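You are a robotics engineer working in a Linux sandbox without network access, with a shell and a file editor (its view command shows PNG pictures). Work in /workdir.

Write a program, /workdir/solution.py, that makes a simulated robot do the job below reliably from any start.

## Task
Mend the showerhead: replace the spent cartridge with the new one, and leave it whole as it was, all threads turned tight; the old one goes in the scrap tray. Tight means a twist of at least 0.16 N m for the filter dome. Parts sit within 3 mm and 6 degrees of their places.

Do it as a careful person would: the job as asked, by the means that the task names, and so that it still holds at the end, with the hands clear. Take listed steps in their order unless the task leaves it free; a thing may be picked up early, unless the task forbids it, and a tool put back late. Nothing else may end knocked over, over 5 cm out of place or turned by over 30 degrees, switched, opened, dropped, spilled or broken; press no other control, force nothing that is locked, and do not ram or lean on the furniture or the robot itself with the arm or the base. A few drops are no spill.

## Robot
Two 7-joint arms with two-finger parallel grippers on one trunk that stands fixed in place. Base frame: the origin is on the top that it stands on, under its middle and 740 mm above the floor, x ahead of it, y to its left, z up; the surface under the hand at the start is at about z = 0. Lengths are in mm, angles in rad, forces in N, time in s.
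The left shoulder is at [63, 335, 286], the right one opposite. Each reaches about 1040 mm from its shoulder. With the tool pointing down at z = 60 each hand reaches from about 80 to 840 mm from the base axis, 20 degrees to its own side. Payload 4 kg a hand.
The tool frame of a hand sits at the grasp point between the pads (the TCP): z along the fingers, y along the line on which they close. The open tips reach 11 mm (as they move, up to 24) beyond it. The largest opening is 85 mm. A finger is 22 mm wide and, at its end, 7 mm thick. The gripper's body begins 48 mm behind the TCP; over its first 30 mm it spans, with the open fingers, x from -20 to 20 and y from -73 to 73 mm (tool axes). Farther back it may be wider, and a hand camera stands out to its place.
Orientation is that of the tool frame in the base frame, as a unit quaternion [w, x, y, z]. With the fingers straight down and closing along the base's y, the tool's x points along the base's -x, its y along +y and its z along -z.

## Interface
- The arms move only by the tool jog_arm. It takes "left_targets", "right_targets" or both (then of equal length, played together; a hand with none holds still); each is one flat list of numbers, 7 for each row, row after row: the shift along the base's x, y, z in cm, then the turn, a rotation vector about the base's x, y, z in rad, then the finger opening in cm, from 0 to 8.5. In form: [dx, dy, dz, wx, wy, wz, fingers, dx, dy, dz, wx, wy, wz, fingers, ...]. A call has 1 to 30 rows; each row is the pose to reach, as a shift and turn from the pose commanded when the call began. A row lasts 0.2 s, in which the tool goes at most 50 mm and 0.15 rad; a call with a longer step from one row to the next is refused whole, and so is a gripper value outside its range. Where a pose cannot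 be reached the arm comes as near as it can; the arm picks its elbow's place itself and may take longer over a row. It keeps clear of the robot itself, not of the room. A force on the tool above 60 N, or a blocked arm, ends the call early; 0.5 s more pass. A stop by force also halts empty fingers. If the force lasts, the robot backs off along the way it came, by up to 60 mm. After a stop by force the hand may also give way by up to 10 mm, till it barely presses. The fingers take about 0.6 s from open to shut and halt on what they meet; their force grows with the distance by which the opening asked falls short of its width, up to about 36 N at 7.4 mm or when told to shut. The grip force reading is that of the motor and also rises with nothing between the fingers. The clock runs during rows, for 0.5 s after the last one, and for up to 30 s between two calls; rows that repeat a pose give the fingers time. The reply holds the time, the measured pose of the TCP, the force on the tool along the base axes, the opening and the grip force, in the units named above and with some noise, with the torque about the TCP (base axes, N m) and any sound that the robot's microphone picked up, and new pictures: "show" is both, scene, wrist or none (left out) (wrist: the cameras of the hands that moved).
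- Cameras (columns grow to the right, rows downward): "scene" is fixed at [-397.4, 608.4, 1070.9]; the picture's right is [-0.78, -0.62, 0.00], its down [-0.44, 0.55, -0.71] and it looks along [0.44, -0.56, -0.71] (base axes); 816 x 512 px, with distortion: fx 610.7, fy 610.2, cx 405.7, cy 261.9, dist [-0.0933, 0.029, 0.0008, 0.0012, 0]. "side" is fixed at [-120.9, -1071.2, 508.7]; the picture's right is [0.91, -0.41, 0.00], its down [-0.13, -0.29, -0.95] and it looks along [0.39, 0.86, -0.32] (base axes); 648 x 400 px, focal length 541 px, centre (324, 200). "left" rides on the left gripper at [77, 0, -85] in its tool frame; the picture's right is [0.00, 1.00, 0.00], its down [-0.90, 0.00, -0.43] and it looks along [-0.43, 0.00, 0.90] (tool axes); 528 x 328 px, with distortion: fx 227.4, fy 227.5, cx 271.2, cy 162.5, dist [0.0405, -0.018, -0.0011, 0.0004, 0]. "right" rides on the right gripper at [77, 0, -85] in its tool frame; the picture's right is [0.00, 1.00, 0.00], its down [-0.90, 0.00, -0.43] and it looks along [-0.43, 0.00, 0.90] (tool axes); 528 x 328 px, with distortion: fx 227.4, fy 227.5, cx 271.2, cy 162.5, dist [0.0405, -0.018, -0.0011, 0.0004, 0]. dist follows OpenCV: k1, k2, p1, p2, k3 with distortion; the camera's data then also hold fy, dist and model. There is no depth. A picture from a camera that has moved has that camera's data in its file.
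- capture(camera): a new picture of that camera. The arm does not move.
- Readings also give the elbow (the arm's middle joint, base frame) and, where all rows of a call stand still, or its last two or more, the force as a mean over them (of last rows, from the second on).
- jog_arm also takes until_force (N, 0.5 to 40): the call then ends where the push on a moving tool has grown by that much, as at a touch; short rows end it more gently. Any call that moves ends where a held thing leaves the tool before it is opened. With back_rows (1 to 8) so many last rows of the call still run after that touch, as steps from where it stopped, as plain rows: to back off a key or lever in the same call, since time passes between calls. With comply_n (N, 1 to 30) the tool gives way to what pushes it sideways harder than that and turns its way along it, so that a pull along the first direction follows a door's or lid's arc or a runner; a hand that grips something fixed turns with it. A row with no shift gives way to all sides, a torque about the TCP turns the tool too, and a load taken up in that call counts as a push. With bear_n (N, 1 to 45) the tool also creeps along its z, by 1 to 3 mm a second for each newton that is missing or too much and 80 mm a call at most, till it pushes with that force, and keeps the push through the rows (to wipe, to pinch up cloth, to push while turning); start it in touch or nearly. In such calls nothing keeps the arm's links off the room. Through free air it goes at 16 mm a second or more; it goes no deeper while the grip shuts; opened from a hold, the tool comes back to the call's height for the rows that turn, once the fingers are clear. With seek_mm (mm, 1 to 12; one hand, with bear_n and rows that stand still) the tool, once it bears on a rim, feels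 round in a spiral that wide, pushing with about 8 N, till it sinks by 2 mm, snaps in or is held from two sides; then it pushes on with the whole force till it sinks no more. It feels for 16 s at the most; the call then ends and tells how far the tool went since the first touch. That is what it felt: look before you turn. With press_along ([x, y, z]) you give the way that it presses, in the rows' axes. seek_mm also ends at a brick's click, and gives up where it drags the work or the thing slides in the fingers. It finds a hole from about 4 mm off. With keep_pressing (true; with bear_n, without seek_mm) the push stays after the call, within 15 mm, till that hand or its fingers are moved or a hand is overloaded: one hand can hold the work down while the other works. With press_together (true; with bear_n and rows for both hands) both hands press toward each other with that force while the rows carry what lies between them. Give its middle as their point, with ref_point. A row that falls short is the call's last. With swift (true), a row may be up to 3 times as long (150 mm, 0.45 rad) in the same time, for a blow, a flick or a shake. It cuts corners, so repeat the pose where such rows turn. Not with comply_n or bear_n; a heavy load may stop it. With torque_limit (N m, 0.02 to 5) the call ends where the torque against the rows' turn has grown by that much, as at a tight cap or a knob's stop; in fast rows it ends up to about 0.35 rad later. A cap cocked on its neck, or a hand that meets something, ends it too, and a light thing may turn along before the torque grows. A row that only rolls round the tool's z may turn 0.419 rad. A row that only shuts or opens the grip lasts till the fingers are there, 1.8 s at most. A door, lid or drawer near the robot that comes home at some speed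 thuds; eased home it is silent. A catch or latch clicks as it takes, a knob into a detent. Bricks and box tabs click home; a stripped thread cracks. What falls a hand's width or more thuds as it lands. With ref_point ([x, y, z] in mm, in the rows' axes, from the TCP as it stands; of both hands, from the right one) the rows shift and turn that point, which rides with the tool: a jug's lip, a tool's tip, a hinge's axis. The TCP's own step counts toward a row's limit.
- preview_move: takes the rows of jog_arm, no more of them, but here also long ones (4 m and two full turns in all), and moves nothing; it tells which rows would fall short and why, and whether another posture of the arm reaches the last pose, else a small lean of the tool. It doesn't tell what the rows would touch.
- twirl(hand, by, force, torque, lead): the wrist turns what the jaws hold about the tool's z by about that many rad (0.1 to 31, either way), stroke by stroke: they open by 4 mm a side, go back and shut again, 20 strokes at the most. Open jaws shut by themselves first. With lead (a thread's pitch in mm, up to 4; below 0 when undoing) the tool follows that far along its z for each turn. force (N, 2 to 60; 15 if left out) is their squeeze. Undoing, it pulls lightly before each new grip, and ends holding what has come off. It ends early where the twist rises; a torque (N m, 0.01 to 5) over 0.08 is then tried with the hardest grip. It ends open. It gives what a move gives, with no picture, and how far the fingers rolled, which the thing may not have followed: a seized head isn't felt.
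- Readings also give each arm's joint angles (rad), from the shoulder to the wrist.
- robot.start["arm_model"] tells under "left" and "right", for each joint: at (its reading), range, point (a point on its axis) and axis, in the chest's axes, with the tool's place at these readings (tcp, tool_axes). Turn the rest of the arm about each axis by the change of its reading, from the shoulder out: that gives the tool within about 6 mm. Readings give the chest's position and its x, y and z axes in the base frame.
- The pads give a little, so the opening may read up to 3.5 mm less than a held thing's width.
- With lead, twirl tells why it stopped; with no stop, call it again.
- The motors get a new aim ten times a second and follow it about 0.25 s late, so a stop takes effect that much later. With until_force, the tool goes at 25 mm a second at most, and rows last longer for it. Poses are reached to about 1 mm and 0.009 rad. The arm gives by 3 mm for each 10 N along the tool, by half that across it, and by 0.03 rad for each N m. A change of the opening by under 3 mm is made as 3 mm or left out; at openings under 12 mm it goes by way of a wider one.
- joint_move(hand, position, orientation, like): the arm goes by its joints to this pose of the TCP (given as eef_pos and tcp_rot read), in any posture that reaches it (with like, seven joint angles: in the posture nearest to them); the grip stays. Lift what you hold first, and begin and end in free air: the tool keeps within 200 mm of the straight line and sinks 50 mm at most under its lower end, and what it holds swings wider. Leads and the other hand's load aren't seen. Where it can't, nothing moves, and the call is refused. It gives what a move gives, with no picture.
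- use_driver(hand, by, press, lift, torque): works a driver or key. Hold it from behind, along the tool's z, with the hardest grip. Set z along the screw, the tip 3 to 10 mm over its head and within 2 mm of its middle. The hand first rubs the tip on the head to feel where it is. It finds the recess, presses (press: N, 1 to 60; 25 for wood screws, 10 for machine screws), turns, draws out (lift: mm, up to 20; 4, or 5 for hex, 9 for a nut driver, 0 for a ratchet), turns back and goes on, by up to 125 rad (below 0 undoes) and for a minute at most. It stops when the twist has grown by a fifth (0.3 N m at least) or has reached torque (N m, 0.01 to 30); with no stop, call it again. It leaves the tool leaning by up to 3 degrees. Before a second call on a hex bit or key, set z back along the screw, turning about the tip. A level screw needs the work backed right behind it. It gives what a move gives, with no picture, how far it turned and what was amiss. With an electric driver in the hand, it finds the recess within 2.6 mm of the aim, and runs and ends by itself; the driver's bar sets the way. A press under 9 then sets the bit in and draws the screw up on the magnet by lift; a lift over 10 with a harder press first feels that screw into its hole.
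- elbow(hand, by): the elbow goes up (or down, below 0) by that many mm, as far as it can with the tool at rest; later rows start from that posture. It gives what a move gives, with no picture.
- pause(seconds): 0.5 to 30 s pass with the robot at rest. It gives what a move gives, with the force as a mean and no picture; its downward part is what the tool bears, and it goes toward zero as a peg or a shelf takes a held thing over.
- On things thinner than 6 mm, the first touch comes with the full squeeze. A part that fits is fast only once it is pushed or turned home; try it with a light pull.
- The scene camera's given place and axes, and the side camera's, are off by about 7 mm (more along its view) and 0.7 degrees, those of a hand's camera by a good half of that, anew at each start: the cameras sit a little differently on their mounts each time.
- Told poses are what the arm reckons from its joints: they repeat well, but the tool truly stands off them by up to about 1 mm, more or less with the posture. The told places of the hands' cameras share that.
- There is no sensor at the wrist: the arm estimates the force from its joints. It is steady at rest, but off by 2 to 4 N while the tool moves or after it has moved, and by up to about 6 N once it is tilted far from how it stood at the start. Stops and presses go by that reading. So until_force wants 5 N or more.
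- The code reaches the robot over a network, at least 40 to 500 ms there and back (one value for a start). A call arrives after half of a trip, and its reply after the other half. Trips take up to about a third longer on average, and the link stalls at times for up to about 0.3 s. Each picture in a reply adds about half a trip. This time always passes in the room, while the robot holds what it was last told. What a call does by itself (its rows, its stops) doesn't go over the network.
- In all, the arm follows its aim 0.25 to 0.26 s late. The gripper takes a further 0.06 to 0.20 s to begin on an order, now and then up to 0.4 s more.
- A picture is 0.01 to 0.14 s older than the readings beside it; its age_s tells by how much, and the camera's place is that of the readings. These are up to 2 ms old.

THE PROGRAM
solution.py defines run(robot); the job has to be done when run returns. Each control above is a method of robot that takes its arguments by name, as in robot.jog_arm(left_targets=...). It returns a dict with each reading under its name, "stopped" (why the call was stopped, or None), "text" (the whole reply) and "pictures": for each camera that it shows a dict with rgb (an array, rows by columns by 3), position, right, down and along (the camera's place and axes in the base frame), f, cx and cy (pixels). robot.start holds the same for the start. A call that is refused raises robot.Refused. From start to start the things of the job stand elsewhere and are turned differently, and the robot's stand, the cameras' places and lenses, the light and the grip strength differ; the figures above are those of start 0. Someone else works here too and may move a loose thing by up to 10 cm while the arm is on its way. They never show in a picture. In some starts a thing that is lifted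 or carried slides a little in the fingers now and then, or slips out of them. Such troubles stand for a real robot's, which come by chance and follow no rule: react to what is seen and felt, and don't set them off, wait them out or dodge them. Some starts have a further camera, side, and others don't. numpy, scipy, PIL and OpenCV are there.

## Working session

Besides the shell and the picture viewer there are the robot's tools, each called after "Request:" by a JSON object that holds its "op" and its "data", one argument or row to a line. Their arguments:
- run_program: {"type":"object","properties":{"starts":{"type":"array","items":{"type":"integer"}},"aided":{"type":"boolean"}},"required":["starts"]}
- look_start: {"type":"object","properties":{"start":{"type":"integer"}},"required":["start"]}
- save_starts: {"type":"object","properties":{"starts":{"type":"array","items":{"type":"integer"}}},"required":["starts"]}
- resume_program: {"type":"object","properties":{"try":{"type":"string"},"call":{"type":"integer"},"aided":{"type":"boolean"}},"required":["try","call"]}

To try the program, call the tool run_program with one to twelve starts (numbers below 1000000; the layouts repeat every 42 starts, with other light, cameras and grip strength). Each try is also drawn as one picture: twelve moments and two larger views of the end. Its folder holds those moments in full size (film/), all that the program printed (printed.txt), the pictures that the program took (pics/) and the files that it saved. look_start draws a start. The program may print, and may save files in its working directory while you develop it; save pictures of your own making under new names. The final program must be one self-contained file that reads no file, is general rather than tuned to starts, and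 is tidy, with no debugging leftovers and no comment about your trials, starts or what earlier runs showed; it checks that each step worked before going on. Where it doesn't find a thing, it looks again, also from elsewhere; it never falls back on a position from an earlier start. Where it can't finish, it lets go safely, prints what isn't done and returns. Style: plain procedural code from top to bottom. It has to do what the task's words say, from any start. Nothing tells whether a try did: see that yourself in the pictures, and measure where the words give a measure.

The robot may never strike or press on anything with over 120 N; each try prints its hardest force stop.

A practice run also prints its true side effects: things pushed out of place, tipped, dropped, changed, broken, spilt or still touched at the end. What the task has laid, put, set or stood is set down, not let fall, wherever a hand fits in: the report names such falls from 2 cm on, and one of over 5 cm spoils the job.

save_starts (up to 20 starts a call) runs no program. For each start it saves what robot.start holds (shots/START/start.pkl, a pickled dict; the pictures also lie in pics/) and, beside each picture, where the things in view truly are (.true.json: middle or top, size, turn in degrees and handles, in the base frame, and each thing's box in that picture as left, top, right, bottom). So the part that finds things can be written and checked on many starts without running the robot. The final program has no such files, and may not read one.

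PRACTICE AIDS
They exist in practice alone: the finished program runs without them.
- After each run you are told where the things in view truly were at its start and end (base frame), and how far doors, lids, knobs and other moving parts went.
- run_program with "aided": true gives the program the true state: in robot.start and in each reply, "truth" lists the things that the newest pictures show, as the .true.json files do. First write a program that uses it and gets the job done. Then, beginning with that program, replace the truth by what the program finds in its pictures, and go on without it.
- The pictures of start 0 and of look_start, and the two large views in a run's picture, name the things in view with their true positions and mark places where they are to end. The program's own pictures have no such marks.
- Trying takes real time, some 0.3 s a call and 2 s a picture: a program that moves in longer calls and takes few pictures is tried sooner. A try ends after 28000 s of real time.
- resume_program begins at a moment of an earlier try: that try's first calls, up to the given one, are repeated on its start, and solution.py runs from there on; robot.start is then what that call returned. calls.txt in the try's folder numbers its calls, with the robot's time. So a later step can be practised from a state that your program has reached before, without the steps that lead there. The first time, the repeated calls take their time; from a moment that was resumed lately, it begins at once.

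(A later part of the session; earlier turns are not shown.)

```bash
cd /workdir && sed -n 1,520p src/core.py
```

```text
"""Mend the showerhead: swap its spent filter cartridge for the new one.

Lengths are in mm and angles in rad, in the robot's base frame.
A hand's "stance" is (x, y, z, heading, lean): where its TCP is, which way its camera
stands out, and how far its wrist leans that way. The jaws always close along a level line.
A thing's "place" is (x, y, z, heading, tilt): where its middle is, and which way and
how far its axis is tipped.
"""
from types import SimpleNamespace

import cv2
import numpy as np
from scipy import ndimage
from scipy.optimize import least_squares
from scipy.spatial.distance import cdist
from scipy.spatial.transform import Rotation

HANDS = ('left', 'right')
UP = np.array([0.0, 0.0, 1.0, 0.0, 0.0])
QUARTER = np.pi / 2
NOSE_DOWN = 1.25 * QUARTER  # the tilt of a dome that lies on its shoulder and its nut
VIVID = ('blue', 'brown', 'red')
HEADINGS = np.arange(-np.pi, np.pi, np.pi / 12)
LEANS = (0, -0.3, 0.3, -0.55, 0.55, -0.8, 0.8)
NEW, SPENT = 'new cartridge', 'spent cartridge'
WHOLE = [NEW, 'cap', 'dome']  # the parts of the mended showerhead, from below

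UPPER_ARM, FOREARM, WRIST = 421, 314, 309
PALM = 48                # the palm lies so far behind the TCP
WIDE = 85                # the largest opening
HIGH = 360               # a TCP height that clears everything on the table
TALL = 290               # the height assumed for anything unknown on the table
MAST = [(0, 0, 0, 0, 54, 100), (-85, 0, 52, 0, 36, 112), (0, 0, -200, 0, 26, np.inf)]

THREAD_TURN = 15.8       # from the start of the dome's thread to its seat
THREAD_RISE = 5.0
THREAD_PITCH = 2.0
PRESS = 16               # N on the dome, so that the table holds the body against the twist
TIGHT = 0.3              # N m; well over what the job asks for
HARD_STOP = 0.45         # N m; only the very end of the thread gives such a twist
TRAY_FLOOR = 4

CELL = 5                 # the table is mapped in cells of this size
GROUND = np.stack(np.meshgrid(np.arange(-400.0, 800, CELL), np.arange(-950.0, 950, CELL),
                              [0.0], indexing='ij'), -1)[:, :, 0]


def circle(radius, z, count=24):
    angles = np.arange(count) * 2 * np.pi / count
    return np.c_[radius * np.cos(angles), radius * np.sin(angles), np.full(count, z)]


def drum(radius, low, high):
    return np.r_[circle(radius, low), circle(radius, high)]


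def box(xs, ys, zs):
    return np.array([(x, y, z) for x in xs for y in ys for z in zs], float)


# Heights count from each thing's foot. "pieces" are convex and listed from below, each with
# whether it shows the thing's colour (upright chrome walls only mirror the table). "ring" is a
# crisp circle (radius, height), "seat" the foot's height in the showerhead, "entry" the height
# at which the foot starts to engage, "pinch" where the pads take hold, "girth" the width there
# and "slide" how far the part can slide down before it leaves the pads.
CARTRIDGE = dict(radius=20.5, height=66, seat=28, entry=62, pinch=44, girth=41, slide=22, ring=(20.5, 56),
                 pieces=[(drum(20.5, 0, 56), 1), (drum(9, 56, 66), 1)])
THINGS = {
    'body': SimpleNamespace(colour='chrome', radius=55, height=62, pinch=45, girth=56, ring=(55, 9),
                            pieces=[(drum(55, 0, 9), 0), (circle(55, 9), 1), (drum(28, 30, 62), 0)]),
    'tray': SimpleNamespace(colour='red', radius=62, height=30, ring=None,
                            pieces=[(np.r_[box((-75, 75), (-55, 55), (30,)),
                                           box((-68, 68), (-48, 48), (0,))], 1)]),
    NEW: SimpleNamespace(colour='white', **CARTRIDGE),
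    SPENT: SimpleNamespace(colour='brown', **CARTRIDGE),
    'cap': SimpleNamespace(colour='blue', radius=20.5, height=14, seat=84, entry=94, pinch=11, girth=41,
                           slide=14, ring=(17.5, 14), pieces=[(drum(20.5, 0, 14), 1)]),
    'dome': SimpleNamespace(colour='chrome', radius=28, height=83, seat=52 + THREAD_RISE, entry=98,
                            pinch=26, girth=56, slide=30, ring=(8.4, 83),
                            pieces=[(drum(28, 0, 44), 0), (circle(27, 45), 1),
                                    (drum(14, 56, 83), 0), (circle(13, 83), 1)]),
}
STRAINER = [(circle(18, 14), 0), (circle(14, 14), 2)]  # the cap's top face; 2 marks where the colour must not show

now = SimpleNamespace()  # the newest readings, and all that is known of the table


class Mishap(Exception):
    """A step went wrong and may be tried again."""


class Impasse(Exception):
    """The job cannot be finished."""


# ---------------------------------------------------------------- geometry

def tipped(heading, tilt):
    """Rotation matrices that tip z by `tilt` toward `heading`."""
    ch, sh, ct, st = np.cos(heading), np.sin(heading), np.cos(tilt), np.sin(tilt)
    return np.stack([np.stack([ch * ct, -sh, ch * st], -1),
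                     np.stack([sh * ct, ch, sh * st], -1),
                     np.stack([-st, 0 * st, ct], -1)], -2)


def attitude(stances):
    """The tool's axes, as columns, in each stance."""
    return tipped(stances[..., 3], stances[..., 4]) * [1, -1, -1]


def wrists(stances):
    return stances[..., :3] - WRIST * attitude(stances)[..., 2]


def wrapped(angle):
    return (angle + np.pi) % (2 * np.pi) - np.pi


def apart(one, other):
    """The level distance between places or stances."""
    return np.linalg.norm(np.asarray(one)[..., :2] - np.asarray(other)[..., :2], axis=-1)


def subdivide(corners, step, turn):
    """Evenly spaced stances along a line through the given ones."""
    corners = np.array(corners, float)
    moves = np.diff(corners, axis=0)
    rows = np.maximum(np.linalg.norm(moves[:, :3], axis=1) / step, np.hypot(*moves[:, 3:].T) / turn)
    marks = np.r_[0, np.cumsum(rows + 1e-9)]
    along = np.linspace(0, marks[-1], int(np.ceil(marks[-1])) + 1)
    return np.column_stack([np.interp(along, marks, column) for column in corners.T])


def climb(score, start, steps):
    """Pattern search for the highest score; returns it and where it is."""
    best, value = start, score(start)
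    for scale in (1, 0.5, 0.25, 0.125):
        for _ in range(12):
            trials = [best + sign * scale * step for step in steps for sign in (1, -1)]
            values = [score(trial) for trial in trials]
            if max(values) <= value:
                break
            best, value = trials[np.argmax(values)], max(values)
    return value, best


def points_of(name, place, points):
    """Points given in a thing's own frame, in the base frame."""
    return (points - [0, 0, THINGS[name].height / 2]) @ tipped(place[3], place[4]).T + place[:3]


def half_height(name, tilt):
    thing = THINGS[name]
    return thing.height / 2 * abs(np.cos(tilt)) + thing.radius * abs(np.sin(tilt))


def resting(name, xy, floor=0, heading=0, tilt=0):
    height = THINGS[name].radius if tilt == NOSE_DOWN else half_height(name, tilt)
    return np.array([xy[0], xy[1], floor + height, heading, tilt], float)


def seated(name, body=None):
    """The place of a part in the showerhead."""
    return resting(name, now.places['body'] if body is None else body, THINGS[name].seat + now.proud.get(name, 0))


def place_of(name):
    return seated(name) if name in now.stack else now.places[name]


def top_of(name):
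    """The height of a thing's top; for the body, with all that is stacked in it."""
    if name == 'body' and now.stack:
        return top_of(now.stack[-1])
    place = place_of(name)
    return place[2] + half_height(name, place[4])


def in_tray(xy):
    tray = now.places['tray']
    local = (np.r_[xy[:2], 0] - tray[:3]) @ tipped(tray[3], 0.0)
    return abs(local[0]) < 70 and abs(local[1]) < 50


def is_held(name):
    return now.held is not None and now.held.name == name


def standing_about():
    """The loose things whose places are known."""
    return [name for name in now.places if name not in now.lost and name not in now.stack and not is_held(name)]


def accounted_for():
    """The loose things and the parts in the showerhead, as far as their places are known."""
    loose = standing_about()
    return loose + now.stack if 'body' in loose else loose


def unstack(name):
    """Stop counting a part as sitting in the showerhead."""
    now.places[name] = seated(name)
    now.stack.remove(name)
    now.proud.pop(name, 0)
    now.secured.discard(name)
    now.askew.discard(name)


def lose(name):
    """Note that a thing is not where it was thought to be."""
    if name in now.stack:
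        unstack(name)
    now.lost.add(name)


def refute(name):
    """Lose a thing, and be wary of finding it at the same place again."""
    now.refuted.append((name, place_of(name)))
    lose(name)


def count_askew(name):
    """Take a part to lie on the showerhead in some unknown way."""
    if name not in now.stack:
        now.stack.append(name)
    now.lost.discard(name)
    now.askew.add(name)
    now.proud[name] = (THINGS[name].entry - THINGS[name].seat) / 3


# ---------------------------------------------------------------- moving the arms

def act(control, **arguments):
    """Call one of the robot's controls, keep its readings and notice a part that got away."""
    try:
        now.reading = getattr(now.robot, control)(**arguments)
    except now.robot.Refused as refusal:
        raise Mishap(f'{control} was refused: {refusal}') from refusal
    held = now.held
    if held and ('left the tool' in (now.reading['stopped'] or '')
                 or width(held.hand) < THINGS[held.name].girth - 5):
        now.places[held.name] = resting(held.name, held_place())
        now.held = None
        lose(held.name)
        raise Mishap(f'the {held.name} slipped out of the fingers')
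    return now.reading['stopped']


def width(hand):
    return now.reading[hand + '_gripper_width']


def tool_pose(hand):
    w, x, y, z = now.reading[hand + '_tcp_rot']
    return np.array(now.reading[hand + '_eef_pos'], float), Rotation.from_quat([x, y, z, w]).as_matrix()


def other_than(hand):
    return HANDS[1 - HANDS.index(hand)]


def side(hand):
    return 1 if hand == 'left' else -1


def azimuth(hand, points):
    offset = np.asarray(points)[..., :2] - now.shoulder[hand][:2]
    return np.arctan2(offset[..., 1], offset[..., 0])


def stance_of(hand):
    """The measured stance, its heading counted so that the last joint's stop is never passed."""
    position, axes = tool_pose(hand)
    near = azimuth(hand, position - WRIST * axes[:, 2]) - side(hand) * now.reading[hand + '_joint angles'][6]
    heading = near + wrapped(np.arctan2(axes[0, 1], -axes[1, 1]) - near)
    return np.r_[position, heading, np.arctan2(-axes[2, 0], -axes[2, 2])]


def held_place():
    """Where the middle of the held part is."""
    position, axes = tool_pose(now.held.hand)
    return position + axes @ now.held.middle


def rows_to(hand, stances):
    position, axes = tool_pose(hand)
    turns = Rotation.from_matrix(attitude(stances) @ axes.T).as_rotvec()
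    for previous, turn in zip(turns, turns[1:]):
        if np.linalg.norm(turn - previous) > np.pi:  # carry on past half a turn
            turn *= 1 - 2 * np.pi / np.linalg.norm(turn)
    rows = np.c_[(stances[:, :3] - position) / 10, turns, np.full(len(stances), now.opening[hand] / 10)]
    return {hand + '_targets': rows.ravel().tolist()}


def stand_still(hand, rows, **options):
    return act('jog_arm', **{hand + '_targets': [0, 0, 0, 0, 0, 0, now.opening[hand] / 10] * rows}, **options)


def set_fingers(hand, opening):
    now.opening[hand] = float(min(opening, WIDE))
    stand_still(hand, 3)


def glide(hand, corners, step=35, touch=None):
    """Move through the given stances. With `touch` (N), tell whether a touch ended the move."""
    path = subdivide([stance_of(hand), *corners], step, 0.13)[1:]
    for first in range(0, len(path), 20):
        part = path[first:first + 20]
        stopped = act('jog_arm', **rows_to(hand, part), **({'until_force': touch} if touch else {}))
        if stopped and touch:
            return True
        miss = np.abs(stance_of(hand) - part[-1])
        if stopped or miss[:3].max() > 12 or miss[3:].max() > 0.1:
            raise Mishap(f'the {hand} arm fell short: {stopped or "out of reach"}')
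    return False


def feel_down(hand, stance, beyond):
    """Lower a hand until it touches, at most `beyond` under a stance. Tells whether it did.

    The force reading is rough, so an early touch counts only if it repeats, and being held up counts too.
    """
    last = np.inf
    while glide(hand, [stance - beyond * UP], step=3, touch=6):
        height = stance_of(hand)[2]
        if height < stance[2] + 2 or height > last - 1.5:
            return True
        last = height
    return stance_of(hand)[2] > stance[2] - beyond + 2.5


def posture(hand, stances):
    """Elbow-up joint angles for each stance, and how strained they are (inf: out of reach)."""
    axes = attitude(stances)
    wrist = wrists(stances) - now.shoulder[hand]
    span, bearing = np.linalg.norm(wrist, axis=1), np.arctan2(wrist[:, 1], wrist[:, 0])
    elbow = np.arccos(np.clip((span ** 2 - UPPER_ARM ** 2 - FOREARM ** 2) / (2 * UPPER_ARM * FOREARM), -1, 1))
    pitch = np.arccos(wrist[:, 2] / span) - np.arctan2(FOREARM * np.sin(elbow), UPPER_ARM + FOREARM * np.cos(elbow))
    local = tipped(bearing, pitch + elbow).transpose(0, 2, 1) @ axes
    swivel = np.arctan2(local[:, 1, 2], local[:, 0, 2])
    bend = np.arccos(np.clip(local[:, 2, 2], -1, 1))
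    roll = np.arctan2(-local[:, 2, 1], local[:, 2, 0])
    sign = side(hand)
    joints = np.c_[-sign * bearing, pitch, 0 * span, elbow, sign * swivel, bend, sign * roll]
    fits = ((span > 238) & (span < 730) & (pitch > -0.3) & (bend > 0.12 + 0.2 * abs(swivel)) & (bend < 2.0)
            & (abs(swivel) < 2.0) & (abs(roll) < 2.7) & (abs(bearing) < 2.3))
    strain = ((roll / 2.5) ** 2 + (swivel / 1.2) ** 2 + 3 * stances[:, 4] ** 2
              + 2 * np.exp((238 - span) / 30) + 2 * np.exp((span - 730) / 40))
    return joints, np.where(fits, strain, np.inf)


def mind_elbow(hand):
    """Raise an elbow that has swung out to the side, where it might meet the room."""
    bearing = azimuth(hand, wrists(stance_of(hand)))
    if abs((now.reading[hand + '_elbow'] - now.shoulder[hand]) @ [-np.sin(bearing), np.cos(bearing), 0]) > 60:
        act('elbow', hand=hand, by=300)


# ---------------------------------------------------------------- seeing

def ramp(values, low, high):
    return np.clip((values - low) / (high - low), 0, 1)


def tones(rgb):
    """Red against blue, green against both, and lightness, all as logarithms."""
    red, green, blue = np.log(cv2.GaussianBlur(rgb.astype(np.float32), (0, 0), 0.7) + 8).transpose(2, 0, 1)
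    return np.dstack([red - blue, green - (red + blue) / 2, (red + green + blue) / 3])


def table_tone(pictures):
    """The table is the bluest large surface that a camera sees."""
    pixels = np.concatenate([tones(picture['rgb'])[:190].reshape(-1, 3) for picture in pictures])
    pixels = pixels[pixels[:, 2] > np.median(pixels[:, 2]) - 0.5]
    return np.median(pixels[abs(pixels[:, 0] - np.percentile(pixels[:, 0], 12)) < 0.07], axis=0)


def camera_of(picture, mount):
    """A picture's camera, shifted and turned by the error of its mount."""
    axes = np.array([picture['right'], picture['down'], picture['along']]).T
    return SimpleNamespace(
        position=picture['position'] + axes @ mount[:3], axes=axes @ Rotation.from_rotvec(mount[3:]).as_matrix(),
        matrix=np.array([[picture['f'], 0, picture['cx']], [0, picture.get('fy', picture['f']), picture['cy']],
                         [0, 0, 1]]),
        dist=np.array(picture.get('dist', [0] * 5), float))


def project(camera, points):
    local = (points - camera.position) @ camera.axes
    x, y = np.moveaxis(local[..., :2] / np.maximum(local[..., 2:], 1), -1, 0)
    k1, k2, p1, p2, k3 = camera.dist
    r2 = np.minimum(x * x + y * y, 3)
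    radial = 1 + r2 * (k1 + r2 * (k2 + r2 * k3)) + 2 * (p1 * np.clip(y, -2, 2) + p2 * np.clip(x, -2, 2))
    bent = np.stack([x * radial + p2 * r2, y * radial + p1 * r2], -1)
    return bent * camera.matrix.diagonal()[:2] + camera.matrix[:2, 2]


def back_project(camera, pixels, z):
    """Where the rays through some pixels come down to the height z."""
    flat = cv2.undistortPoints(pixels.reshape(-1, 1, 2).astype(float), camera.matrix, camera.dist)[:, 0]
    rays = np.c_[flat, np.ones(len(flat))] @ camera.axes.T
    return (camera.position + rays * ((z - camera.position[2]) / rays[:, 2:]))[:, :2]


def sample(image, pixels):
    return ndimage.map_coordinates(image.astype(np.float32), [pixels[..., 1], pixels[..., 0]], order=1)


def fill(canvas, pixels, value):
    """Paint the convex hull of some pixels."""
    corners = np.round(np.clip(pixels, -3000, 3000) * 16).astype(np.int32)
    cv2.fillConvexPoly(canvas, cv2.convexHull(corners), value, cv2.LINE_8, 4)


def disc(radius):
    return cv2.getStructuringElement(cv2.MORPH_ELLIPSE, (2 * radius + 1,) * 2)


def fingertip(opening):
    """How far the tips reach beyond the TCP."""
    return min(11 + (WIDE - opening) / 4, 24)


def snapshot(hand):
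    picture = now.robot.capture(camera=hand)['pictures'][hand]
    return SimpleNamespace(hand=hand, picture=picture, tool=tool_pose(hand), opening=width(hand))


def robot_blocks():
    """Convex blocks round the mast and the arms' bases."""
    blocks = [drum(54, 0, 40), drum(46, 40, 80)] + [box(xs, (-30, 30), (75, 112)) for xs in ((-110, 0), (0, 80))]
    blocks += [drum(22, z, z + 40) - [0.33 * (z - 80), 0, 0] for z in range(100, 400, 40)]
    return blocks + [drum(48 if z < 200 else 85, z, z + 40) + shoulder * [1, 1, 0]
                     for shoulder in now.shoulder.values() for z in range(0, 360, 40)]


def develop(view):
    """Add a snapshot's camera, its colour classes and the pixels that the robot leaves clear."""
    view.camera = camera_of(view.picture, now.mount[view.hand])
    position, axes = view.tool
    half, tip = view.opening / 2, fingertip(view.opening) - 3
    blocks = [block * [1, sign, 1] for sign in (1, -1)
              for block in (box((-11, 11), (half, half + 10), (tip - 38, tip)),
                            box((-19, 19), (half + 3, 72), (-62, tip - 36)))]
    blocks.append(box((-20, 20), (-40, 40), (-62, -PALM)))
    hidden = np.zeros(view.picture['rgb'].shape[:2], np.uint8)
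    for block in blocks + ([now.held.rims] if now.held and now.held.hand == view.hand else []):
        fill(hidden, project(view.camera, position + block @ axes.T), 1)
    view.past_hand = cv2.dilate(hidden, disc(4)) == 0
    for block in robot_blocks():
        if ((block - view.camera.position) @ view.camera.axes[:, 2]).min() > 15:
            fill(hidden, project(view.camera, block), 1)
    view.clear = cv2.dilate(hidden, disc(4)) == 0

    tone = tones(view.picture['rgb']) - now.tone[view.hand]
    alike = view.clear & (abs(tone[..., 0]) < 0.07) & (abs(tone[..., 1]) < 0.035) & (tone[..., 2] > -0.7)
    drift = np.median(tone[alike], axis=0) if alike.sum() > 3000 else np.zeros(3)
    warm, green, light = (tone - drift).transpose(2, 0, 1)
    neutral, vivid = ramp(warm, 0.06, 0.18) * ramp(-warm, -0.75, -0.55), ramp(warm, 0.6, 0.85)
    view.colour = {'chrome': np.maximum(neutral, ramp(-light, 0.9, 1.2) * (1 - vivid) * ramp(warm, -0.2, -0.1)),
                   'white': cv2.morphologyEx(neutral * ramp(light, -0.7, -0.45), cv2.MORPH_CLOSE, disc(3)),
                   'blue': ramp(-warm, 0.1, 0.3),
                   'red': vivid * ramp(-green, 0.14, 0.24),
                   'brown': vivid * ramp(green, -0.14, -0.06)}
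    view.table = view.clear & (abs(warm) < 0.11) & (green > -0.04) & (light > -0.8)
    view.beyond = view.clear & (warm > 0.7)
    view.darkness = -light
    rgb = view.picture['rgb'].astype(np.float32) + 8
    view.warmth = rgb[..., 0] - np.exp(now.tone[view.hand][0] + drift[0]) * rgb[..., 2]
    return view


def covered_by(view, places):
    """The pixels that things may take up at these places."""
    canvas = np.zeros(view.clear.shape, np.uint8)
    for name, place in places.items():
        for piece, _ in THINGS[name].pieces:
            fill(canvas, project(view.camera, points_of(name, place, piece)), 1)
    return cv2.dilate(canvas, disc(2)) > 0


def appearance(name, place, camera):
    """The convex pieces that a thing shows to a camera, each with whether it shows the thing's colour."""
    thing, axes = THINGS[name], tipped(place[3], place[4])
    eye = (camera.position - place[:3]) @ axes + [0, 0, thing.height / 2]
    if name != 'dome':
        return thing.pieces + STRAINER if name == 'cap' and eye[2] > thing.height else thing.pieces
    if place[4] == 0:
        return thing.pieces[1:]
    pieces = [(drum(28, 0, 44), 0), (drum(22, 44, 52), 0), (drum(13, 68, 83), 0), (circle(28, 0), int(eye[2] < 0))]
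    for radius, low, high in ((8, 54, 68), (13, 68, 83), (28, 0, 44)):
        wall = drum(radius, low, high)
        normals, rays = wall * [1, 1, 0] / radius, eye - wall
        facing = (rays * normals).sum(1)
        mirrors_room = (facing > 0) & ((2 * facing[:, None] * normals - rays) @ axes[2] > 0)
        if mirrors_room.any():
            pieces.append((wall[mirrors_room], 1))
    return pieces


def shows_inlet(view, place):
    """The share of an upright dome's inlet that shows dark, or that the hand hides."""
    inlet, rim = project(view.camera, points_of('dome', place, np.array([circle(4, 83), circle(10.7, 83)])))
    darkness = sample(view.darkness, inlet)
    return np.mean((darkness > np.minimum(sample(view.darkness, rim) + 0.5, 0.9)) | (sample(view.past_hand, inlet) < 1))


def agreement(view, name, place, usable, caution):
    """How much more of its colour shows within a thing's outline than around it; -1 if out of sight.

    With `caution`, the share of the outline that cannot be seen counts against it.
    """
    thing = THINGS[name]
    offset, height = apart(place, view.camera.position), view.camera.position[2] - place[2]
    if offset > max(2.2 * height, 150):
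        return -1
    outlines = [(project(view.camera, points_of(name, place, piece)), shows)
                for piece, shows in appearance(name, place, view.camera)]
    if name == 'body':
        outlines += [(project(view.camera, points_of(part, seated(part, place), piece)), 0)
```

```bash
cd /workdir && sed -n 520,960p src/core.py
```

```text
        outlines += [(project(view.camera, points_of(part, seated(part, place), piece)), 0)
                     for part in now.stack for piece, _ in THINGS[part].pieces]
    pixels = np.concatenate([outline for outline, _ in outlines])
    band = max(2, int(6 * view.camera.matrix[0, 0] / np.linalg.norm(place[:3] - view.camera.position)))
    low, high = pixels.min(0) - band, pixels.max(0) + band + 1
    (left, top), (right, bottom) = np.clip([low, high], 0, usable.shape[::-1]).astype(int)
    in_frame = (right - left) * (bottom - top) / np.prod(high - low)
    if in_frame < (0.25 if apart(place, view.tool[0]) < 30 else 0.6):  # what is between the fingers looms large
        return -1
    inside, whole = np.zeros((2, bottom - top, right - left), np.uint8)
    for outline, shows in outlines:
        fill(inside, outline - (left, top), shows)
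        fill(whole, outline - (left, top), 1)
    usable, colour = usable[top:bottom, left:right], view.colour[thing.colour][top:bottom, left:right]
    wider = cv2.dilate(whole, disc(band))
    within, around, amiss = usable & (inside == 1), usable & (wider > whole), usable & (inside == 2)
    if within.sum() < np.clip(0.5 * (inside == 1).sum(), 12, 600) or around.sum() < 12:
        return -1
    against = colour[around].mean() + colour[amiss].sum() / (amiss.sum() + 5)
    if name == 'dome' and place[4] == 0 and offset < 2 * (height - thing.height / 2):
        against += 0.25 - 0.35 * shows_inlet(view, place)
    unseen = 1 - in_frame * usable[wider > 0].mean()
    return max(float(colour[within].mean() - against - caution * unseen), -0.9)


def likely_spots(view, name, usable):
    """A few spots on the table where a patch of a thing's colour and size shows."""
    thing = THINGS[name]
    height = {'body': 9, 'dome': 40}.get(name, thing.height / 2)
    pixels = project(view.camera, GROUND + [0, 0, height])
    colour = view.colour[thing.colour] * usable
    if name == 'cap':
        colour = cv2.dilate(colour, disc(4))  # from above, its colour is only a thin rim
    colour = sample(colour, pixels)
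    reach = round(thing.radius / CELL)
    core, wide = (cv2.filter2D(colour, -1, disc(r) / disc(r).sum()) for r in (reach, 2 * reach))
    response = (core - wide) * now.top
    peaks = np.argwhere((response == ndimage.maximum_filter(response, reach + 2)) & (response > 0.15))
    return [GROUND[tuple(peak)] for peak in sorted(peaks, key=lambda peak: -response[tuple(peak)])[:5]]


def ways_to_rest(name, xy):
    if name == 'body':
        return [resting(name, xy)]
    if name == 'tray':
        return [resting(name, xy, heading=heading) for heading in HEADINGS[:12]]
    floor = TRAY_FLOOR if 'tray' in now.places and in_tray(xy) else 0
    on_end = (0, np.pi) if name == 'cap' else (0,)
    on_side, off_centre = ((QUARTER, NOSE_DOWN), 20) if name == 'dome' else ((QUARTER,), 3)
    return ([resting(name, xy, floor, 0, tilt) for tilt in on_end]
            + [resting(name, xy + offset, floor, np.arctan2(offset[1], offset[0]), tilt)
               for tilt in on_side for offset in circle(off_centre, 0, 12)])


def ring_edge(view, name, place, reach):
    """Pixels on an upright thing's crisp circle, sought within `reach` of where it should be."""
    radius, z = THINGS[name].ring
    offsets = np.arange(-reach, reach + 0.1, 0.25)
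    spokes = np.stack([points_of(name, place, circle(radius + offset, z, 72)) for offset in offsets], 1)
    pixels = project(view.camera, spokes)
    profile = sample(view.darkness if name == 'dome' else view.warmth, pixels)
    fall = -ndimage.gaussian_filter(profile, (0.7, 3), (0, 1), mode=('wrap', 'nearest'))
    spoke, steepest = np.arange(72), fall.argmax(1)
    edge, strength = pixels[spoke, steepest], fall[spoke, steepest]
    clear = view.past_hand if name in ('cap', 'dome') else view.clear
    return edge[(steepest > 0) & (steepest < len(offsets) - 1) & (sample(clear, edge) > 0.99)
                & (strength > max(0.3 * np.percentile(strength, 75), 1e-3))]


def ring_misses(camera, name, place, edge):
    radius, z = THINGS[name].ring
    return apart(back_project(camera, edge, place[2] - THINGS[name].height / 2 + z), place) - radius


def pinpoint(view, name, place):
    """An upright thing's place, fitted to its crisp circle; None if the circle isn't there."""
    for reach in (5, 2):
        edge = ring_edge(view, name, place, reach)
        if len(edge) < 24:
            return None
        fit = least_squares(lambda xy: ring_misses(view.camera, name, np.r_[xy, place[2:]], edge),
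                            place[:2], loss='cauchy', f_scale=0.6)
        place = np.r_[fit.x, place[2:]]
    return place if (abs(fit.fun) < 1.0).sum() >= 24 else None


def sprawls(view, name, place, usable):
    """Whether the patch of colour under a find reaches far beyond it, as at the corner of something large."""
    patches, _ = ndimage.label(usable & (view.colour[THINGS[name].colour] > 0.5))
    outline = covered_by(view, {name: place})
    patch = patches == np.bincount(patches[outline & (patches > 0)], minlength=1).argmax()
    return (patch & ~outline).sum() > 1.5 * outline.sum()


def doubt(name, place, views, usable):
    """How much it speaks against a find that it lies where it cannot, or where something else was before."""
    refuted = any(other == name and apart(place, spot) < 20 for other, spot in now.refuted)
    in_body = name != 'body' and 'body' in standing_about() and apart(place, now.places['body']) < 48
    unsure = len(views) == 1 and (on_map(now.to_unknown, place) < 8 or sprawls(views[0], name, place, usable[0]))
    return 1.0 * (in_body or not on_map(now.top, place)) + 0.3 * refuted + 0.3 * unsure


def recognise(views, name, thorough):
    """Look for a thing in some views: (agreement, place), the agreement -1 if its place is out of sight."""
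    others = {other: place_of(other) for other in accounted_for()
              if other not in (name, 'tray') and not (name == 'body' and other in now.stack)}
    colour = THINGS[name].colour
    usable = [view.clear & ~covered_by(view, others) | view.past_hand & (view.colour[colour] > 0.5) & (colour in VIVID)
              for view in views]

    def score(place, caution=0):
        values = np.array([agreement(view, name, place, mask, caution) for view, mask in zip(views, usable)])
        values = values[values > -1]
        if not len(values):
            return -1
        return values.mean() + 0.04 * (len(values) - 1) - 0.08 * (place[4] > 0)

    def fitted(place):
        shifts = [np.r_[shift, 0, 0] for shift in circle(6, 0, 8)[:4]]
        turns = [np.array([0, 0, 0, 0.25, 0])] if name == 'tray' or 0 < place[4] < np.pi else []
        return climb(score, place, shifts + turns)

    fits = []
    if name in standing_about():
        if score(now.places[name]) == -1:
            return -1, None
        value, place = fitted(now.places[name])
        fits.append((value + 0.1, place))
    if thorough or not fits or fits[0][0] < 0.6:
        guesses = [place for view, mask in zip(views, usable)
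                   for spot in likely_spots(view, name, mask) for place in ways_to_rest(name, spot)]
        guesses.sort(key=lambda place: -score(place, 1))
        places = [fitted(place)[1] for tilt, count in ((0, 3 * len(views)), (QUARTER, 4), (NOSE_DOWN, 4), (np.pi, 2))
                  for place in [guess for guess in guesses if guess[4] == tilt][:count]]
        finds = [(score(place, 1 / len(views)), place) for place in places]
        fits += [(max(value - doubt(name, place, views, usable) - 0.2 * (not thorough), 0), place)
                 for value, place in finds
                 if not any(rival > value and apart(place, other) < 20 for rival, other in finds)]
    return max(fits, key=lambda fit: fit[0], default=(0, None))


def chart(view):
    """Add the table top and the open floor that a view shows to the map."""
    pixels = project(view.camera, GROUND)
    near = apart(GROUND, view.camera.position) < 2 * view.camera.position[2]
    upright = {name: place_of(name) for name in accounted_for() if place_of(name)[4] == 0}
    known = view.clear & covered_by(view, upright)
    now.table |= near & (sample(view.table, pixels) > 0.9)
    now.open |= near & (sample(view.table | view.beyond | known, pixels) > 0.9)

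    robot = np.min([apart(GROUND, spot) for spot in [(0, 0), *now.shoulder.values()]], axis=0) < 85
    patches, _ = ndimage.label(ndimage.binary_opening(now.open | robot, disc(1)))
    free = ndimage.binary_closing(patches == np.bincount(patches[patches > 0]).argmax(), disc(4))
    room = np.zeros(free.shape, np.uint8)
    fill(room, np.argwhere(free | now.visited)[:, ::-1], 1)
    now.to_unknown = ndimage.distance_transform_edt(free) * CELL - 8
    now.to_wall = ndimage.distance_transform_edt(room) * CELL - 8
    table = ndimage.binary_opening(now.table, disc(1))
    now.top = ndimage.distance_transform_edt(ndimage.distance_transform_edt(~table) * CELL < 80) * CELL > 75
    now.to_edge = ndimage.distance_transform_edt(now.top & free) * CELL


def on_map(field, points):
    cells = np.round((points[..., :2] - GROUND[0, 0, :2]) / CELL).astype(int)
    return field[tuple(np.moveaxis(np.clip(cells, 0, np.array(field.shape) - 1), -1, 0))]


def observe(hand, wanted=None):
    """Take a picture and bring the places of the things in it up to date; `view.seen` names them."""
    view = develop(snapshot(hand))
    view.seen = {'body'} if now.holder else set()
    for name in list(now.places):
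        if name in now.stack or is_held(name) or name in view.seen or (now.holder and name != wanted):
            continue
        value, place = recognise([view], name, name == wanted)
        if value >= 0.5:
            close = np.linalg.norm(place[:3] - view.camera.position) < 330
            exact = pinpoint(view, name, place) if close and place[4] == 0 and THINGS[name].ring else None
            now.places[name] = place if exact is None else exact
            now.lost.discard(name)
            view.seen.add(name)
        elif value > -1 and name == wanted and name not in now.lost:
            refute(name)
        elif value > 0.15 and name == wanted:
            now.hunches.append((value, place))
    chart(view)
    return view


def pad_mount(views):
    """The shift of a hand's camera on its mount, from the edges of its own dark pads."""
    light = np.max([tones(view.picture['rgb'])[..., 2] for view in views], axis=0)
    light = np.minimum(light, np.median(light[:190]) - 0.3)
    position, axes = views[0].tool
    half = views[0].opening / 2
    ends, backs = box(np.arange(-8, 9, 2), (-half, half), (7.5,)), box((-11,), (-half, half), np.arange(-22, 5, 3))
    edges = np.r_[ends, backs]
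    outward = np.r_[np.tile([0, 0, 1.5], (len(ends), 1)), np.tile([-1.2, 0, 0], (len(backs), 1))]
    points = position + np.stack([edges + outward, edges - outward]) @ axes.T
    camera = camera_of(views[0].picture, np.zeros(6))
    shift = np.zeros(3)
    for step, count in ((1, 14), (0.2, 7)):
        shifts = shift + box(*[step * np.arange(-count, count + 1)] * 3)
        outside, inside = sample(light, project(camera, points[:, None] - (shifts @ camera.axes.T)[:, None]))
        shift = shifts[(outside - inside).mean(1).argmax()]
    return np.r_[shift, 0, 0, 0]


def fit_mount(views, rings):
    """Refine a camera's mount from views of the showerhead's circles. Tells whether they agree."""
    hand, first = views[0].hand, views[0]
    start = now.mount[hand]
    pads = first.tool[0] + box((-11,), (-42.5, 42.5), (-20, 7.5)) @ first.tool[1].T
    pad_pixels = project(camera_of(first.picture, start), pads)
    guess = np.r_[start, now.places['body'][:2]]

    def misses(values):
        cameras = [camera_of(view.picture, values[:6]) for view in views]
        parts = [ring_misses(cameras[index], name, resting(name, values[6:], floor), edge) / 0.6
                 for index, name, floor, edge in edges]
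        return np.concatenate([*parts, (project(cameras[0], pads) - pad_pixels).ravel(), values[3:6] / 0.007])

    for reach in (6, 3, 2):
        for view in views:
            view.camera = camera_of(view.picture, guess[:6])
        edges = [(index, name, floor, ring_edge(view, name, resting(name, guess[6:], floor), reach))
                 for index, view in enumerate(views) for name, floor in rings]
        if min(len(edge) for *_, edge in edges) < 20:
            return False
        fit = least_squares(misses, guess, loss='soft_l1', x_scale=[1, 1, 1, 0.004, 0.004, 0.004, 1, 1])
        guess = fit.x
    if np.median(abs(fit.fun)) > 0.9:
        return False
    now.mount[hand], now.places['body'][:2] = guess[:6], guess[6:]
    return True


# ---------------------------------------------------------------- planning

def hand_shape(opening, held=None):
    """Upright drums (x, y, z, radius, depth) round the hand and what it holds, in the tool's frame."""
    half, tip = opening / 2, fingertip(opening)
    finger = np.array([(6, half + 3, tip - 5, 5), (-6, half + 3, tip - 5, 5), (0, half + 8, tip - 28, 12),
                       (0, 0.55 * half + 30, -45, 20), (0, 0.3 * half + 38, -78, 20), (58, 28, -152, 22)])
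    balls = np.r_[finger, finger * [1, -1, 1, 1],
                  [(0, 0, -90, 40), (0, 0, -135, 40), (0, 0, -185, 42), (0, 0, -245, 44), (0, 0, -WRIST, 55),
                   (82, 0, -97, 22), (55, 0, -110, 12), (-45, 0, -92, 20), (-45, 0, -115, 20)]]
    shape = np.c_[balls, balls[:, 3]]
    if held:
        shape = np.r_[shape, np.c_[held.rims[::2], np.tile([3, held.leeway], (len(held.rims[::2]), 1))]]
    return shape


def arm_balls(hand, stances, opening, held=None):
    """Balls (x, y, z, radius) round the hand, what it holds and the forearm, which may swing, for each stance."""
    shape, joints = hand_shape(opening, held), posture(hand, stances)[0]
    centres = shape[:, :3] @ attitude(stances).transpose(0, 2, 1) + stances[:, None, :3]
    wrist = wrists(stances)
    elbow = now.shoulder[hand] + UPPER_ARM * tipped(-side(hand) * joints[:, 0], joints[:, 1])[:, :, 2]
    forearm = wrist[:, None] + (elbow - wrist)[:, None] * np.linspace(0.2, 1, 5)[:, None]
    radii = np.tile(np.r_[shape[:, 3], np.linspace(55, 80, 5)], (len(stances), 1))
    return np.dstack([np.concatenate([centres, forearm], 1), radii])


def between_arms(balls, others):
    """The least gap between each of one arm's sets of balls and each of the other's."""
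    flat, flat_others = balls.reshape(-1, 4), others.reshape(-1, 4)
    spans = cdist(flat[:, :3], flat_others[:, :3]) - flat[:, 3:] - flat_others[:, 3]
    return spans.reshape(*balls.shape[:2], *others.shape[:2]).min((1, 3))


def crowding(hand, stances, others):
    """The cost of a hand's rising from each of its stances, beside each stance of the other hand."""
    beside = arm_balls(other_than(hand), others, THINGS['body'].girth)
    gap = np.min([between_arms(arm_balls(hand, stances + rise * UP, 63), beside) for rise in (0, 35, 70)], axis=0)
    own, other = (np.arctan2(wrist[:, 1], wrist[:, 0]) for wrist in (wrists(stances), wrists(others)))
    crossed = side(hand) * (own[:, None] - other) < 0
    return np.where(gap < 5, np.inf, np.interp(gap, (5, 9, 30), (6, 2.5, 0)) + 4 * crossed)


def obstacles(ignore=()):
    """What stands on the table, as level capsules (x0, y0, x1, y1, radius, top)."""
    capsules = MAST + [(*shoulder[:2], *shoulder[:2], 52, np.inf) for shoulder in now.shoulder.values()]
    for name in set(standing_about()) - set(ignore):
        place, thing = now.places[name], THINGS[name]
        if name == 'tray':
            corners = points_of(name, place, box((-71, 71), (-51, 51), (0,))[[0, 1, 3, 2, 0]])[:, :2]
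            capsules += [(*one, *other, 4, thing.height) for one, other in zip(corners, corners[1:])]
        elif name == 'body':
            capsules += [(*place[:2], *place[:2], radius, z) for radius, z in ((55, 14), (44, 30), (28, top_of(name)))]
        else:
            inset = min(thing.radius, thing.height) / 2
            ends = points_of(name, place, box((0,), (0,), (inset, thing.height - inset)))[:, :2]
            capsules.append((*ends[0], *ends[1], thing.radius, top_of(name)))
    return np.array(capsules)


def gaps(points, capsules):
    """The level distance from each point to each capsule."""
    offset, along = points[..., None, :2] - capsules[:, :2], capsules[:, 2:4] - capsules[:, :2]
    share = np.clip((offset * along).sum(-1) / np.maximum((along ** 2).sum(-1), 1e-9), 0, 1)
    return np.linalg.norm(offset - share[..., None] * along, axis=-1) - capsules[:, 4]


def least_height(stances, shape, margin, ignore=(), extra=()):
    """The lowest z at which the hand is clear, also of some extra capsules, for the other values of each stance."""
    centres = shape[:, :3] @ attitude(stances).transpose(0, 2, 1) + stances[:, None, :3] * [1, 1, 0]
    reach, capsules = shape[:, 3] + margin, np.array([*obstacles(ignore), *extra])
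    below = np.where(gaps(centres, capsules) < reach[:, None], capsules[:, 5], 0).max(-1)
    below = np.where(on_map(now.to_unknown, centres) < reach, np.maximum(below, TALL), below)
    below = np.where(on_map(now.to_wall, centres) < reach, np.inf, below)
    return (below + shape[:, 4] - centres[..., 2]).max(-1)


def route(hand, goal, other_at=None, start=None, held=None):
    """A clear path for a hand to a stance, low if it carries a part; None if there is none.

    Where the other hand is, where this one starts and what it holds are as they are now, unless given.
    """
    start = stance_of(hand) if start is None else start
    held = now.held if now.held and now.held.hand == hand else held
    opening = THINGS[held.name].girth if held else max(width(hand), now.opening[hand])
    shape = hand_shape(opening, held)
    other = other_than(hand)
    beside = arm_balls(other, (stance_of(other) if other_at is None else other_at)[None], width(other))
    knuckles = [(x, y, x, y, radius, z + radius / 2) for x, y, z, radius in beside[0] if held and z < 120]
    detours = [np.zeros(3)] + [offset for radius in (70, 150, 250) for offset in circle(radius, 0, 8)]
    best, least = None, np.inf
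    for detour in detours:
        via = (start + goal) / 2 + np.r_[detour, 0, 0]
        for corners in ([start, via, goal], [start, np.r_[via[:3], start[3:]], np.r_[via[:3], goal[3:]], goal]):
            path = subdivide(corners, 10, 0.1)
            floor = least_height(path, shape, 18)
            narrow = floor > np.maximum(path[:, 2], TALL - 90)
            floor = np.maximum(np.where(narrow, 0, floor), least_height(path, shape, 4, extra=knuckles)) + 6
            way = np.r_[0, np.cumsum(np.maximum(apart(path[1:], path[:-1]), 60 * abs(np.diff(path[:, 3]))))]
            floor[np.logical_and.accumulate(np.isinf(floor)) & (way < 25)] = start[2]  # a tight spot may be left
            if held:
                path[:, 2] = min(start[2], goal[2])
            else:
                floor = np.maximum(floor, np.minimum(170, np.minimum(start[2] + way, goal[2] + way[-1] - way)))
            if floor.max() > HIGH + 40:
                continue
            slopes = floor - 1.5 * np.maximum(abs(way[:, None] - way) - 10, 0)
            path[:, 2] = np.maximum(path[:, 2], slopes.max(1))
            joints, strain = posture(hand, path[1:])
            if np.isinf(strain[2:]).any() or abs(np.diff(joints, axis=0)).max(initial=0) > 0.7:
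                continue
            gap = between_arms(arm_balls(hand, path, opening, held), beside)[:, 0]
            if gap.min() < min(0, gap[0] - 5):
                continue
            cost = way[-1] + 30 * narrow.sum() + (3 if held else 1) * path[:, 2].max()
            if cost < least:
                best, least = np.r_[path, [goal]], cost
            if not detour.any() and not narrow.any() and path[:, 2].max() < max(start[2], goal[2], 170) + 15:
                return best
    return best


def travel(hand, goal):
    path = route(hand, goal)
    if path is None:
        raise Mishap(f'there is no clear way for the {hand} hand')
    glide(hand, path)


def previews_well(paths):
    """Whether the hands can follow their paths, one after the other, without meeting a stop or the robot."""
    targets = {}
    for turn, (hand, path) in enumerate(paths.items()):
        rows = subdivide([stance_of(hand), *path], 10, 0.05)
        progress = np.clip(np.linspace(0, len(paths), 31)[1:] - turn, 0, 1)
        targets.update(rows_to(hand, rows[np.round(progress * (len(rows) - 1)).astype(int)]))
    try:
        return 'fall short' not in now.robot.preview_move(**targets)['text']
    except now.robot.Refused:
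        return False


def rise_to(hand, height):
    """Go straight up to a height or, where the arm would get stuck on the way, half as far as it can."""
    stance = stance_of(hand)
    for z in np.arange(height, stance[2] + 5, -15):
        above = np.r_[stance[:2], z, stance[3:]]
        if previews_well({hand: [above]}):
            glide(hand, [above if z == height else (stance + above) / 2])
            return


def park(hand):
    """Fold an arm away, high up and as far out to its own side as the room allows. Tells whether it could."""
    if hand in now.parked:
        return True
    mind_elbow(hand)
    for angle in side(hand) * np.radians(np.arange(100, -61, -20)):
        stance = np.r_[now.shoulder[hand][:2] + 290 * np.array([np.cos(angle), np.sin(angle)]), HIGH, angle, 0]
        if least_height(stance[None], hand_shape(WIDE), 30)[0] < HIGH:
            path = route(hand, stance)
            if path is not None and previews_well({hand: path}):
                for first in range(0, len(path), 30):
                    glide(hand, path[first:first + 30], step=45)
                    mind_elbow(hand)
                now.parked.add(hand)
                return True
    return False


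def make_way_for(hand):
    other = other_than(hand)
    if not (other == now.holder or park(other) or (park(hand) and park(other))):
        raise Mishap(f'there is no room to park the {other} arm')
    now.parked.discard(hand)
    mind_elbow(hand)


def aimed(hand, points, headings, lean, offset):
    """Stances that put a point of the tool's frame on any of `points`, with any of the headings."""
    stances = np.array([(*point[:3], heading, lean) for point in points for heading in headings], float)
    stances[:, :3] -= attitude(stances) @ offset
    bearing = azimuth(hand, wrists(stances))
    stances[:, 3] = bearing + wrapped(stances[:, 3] - bearing)
    return stances


def ranked(hand, stances, rise, shape, ignore=(), costs=0):
    """Those stances that are clear, and within reach up to `rise` above, best first, with their costs.

    Stances that have been tried before cost more, so that a second try differs from the first.
    """
    costs = costs + np.maximum(posture(hand, stances)[1], posture(hand, stances + rise * UP)[1])
    stances, costs = stances[np.isfinite(costs)], costs[np.isfinite(costs)]
    if len(stances):
        for margin, penalty in ((4, np.inf), (12, 2), (25, 1)):
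            costs = costs + np.where(least_height(stances, shape, margin, ignore) > stances[:, 2], penalty, 0)
        costs += 0.15 * abs(stances[:, 3] - stance_of(hand)[3])
        costs += sum(3 * (abs(stances - old) < [8, 8, 8, 0.4, 0.1]).all(1) for owner, old in now.tried if owner == hand)
        if now.holder:
            costs += crowding(hand, stances, stance_of(now.holder)[None])[:, 0]
    return [(costs[index], stances[index]) for index in np.argsort(costs) if np.isfinite(costs[index])]
```

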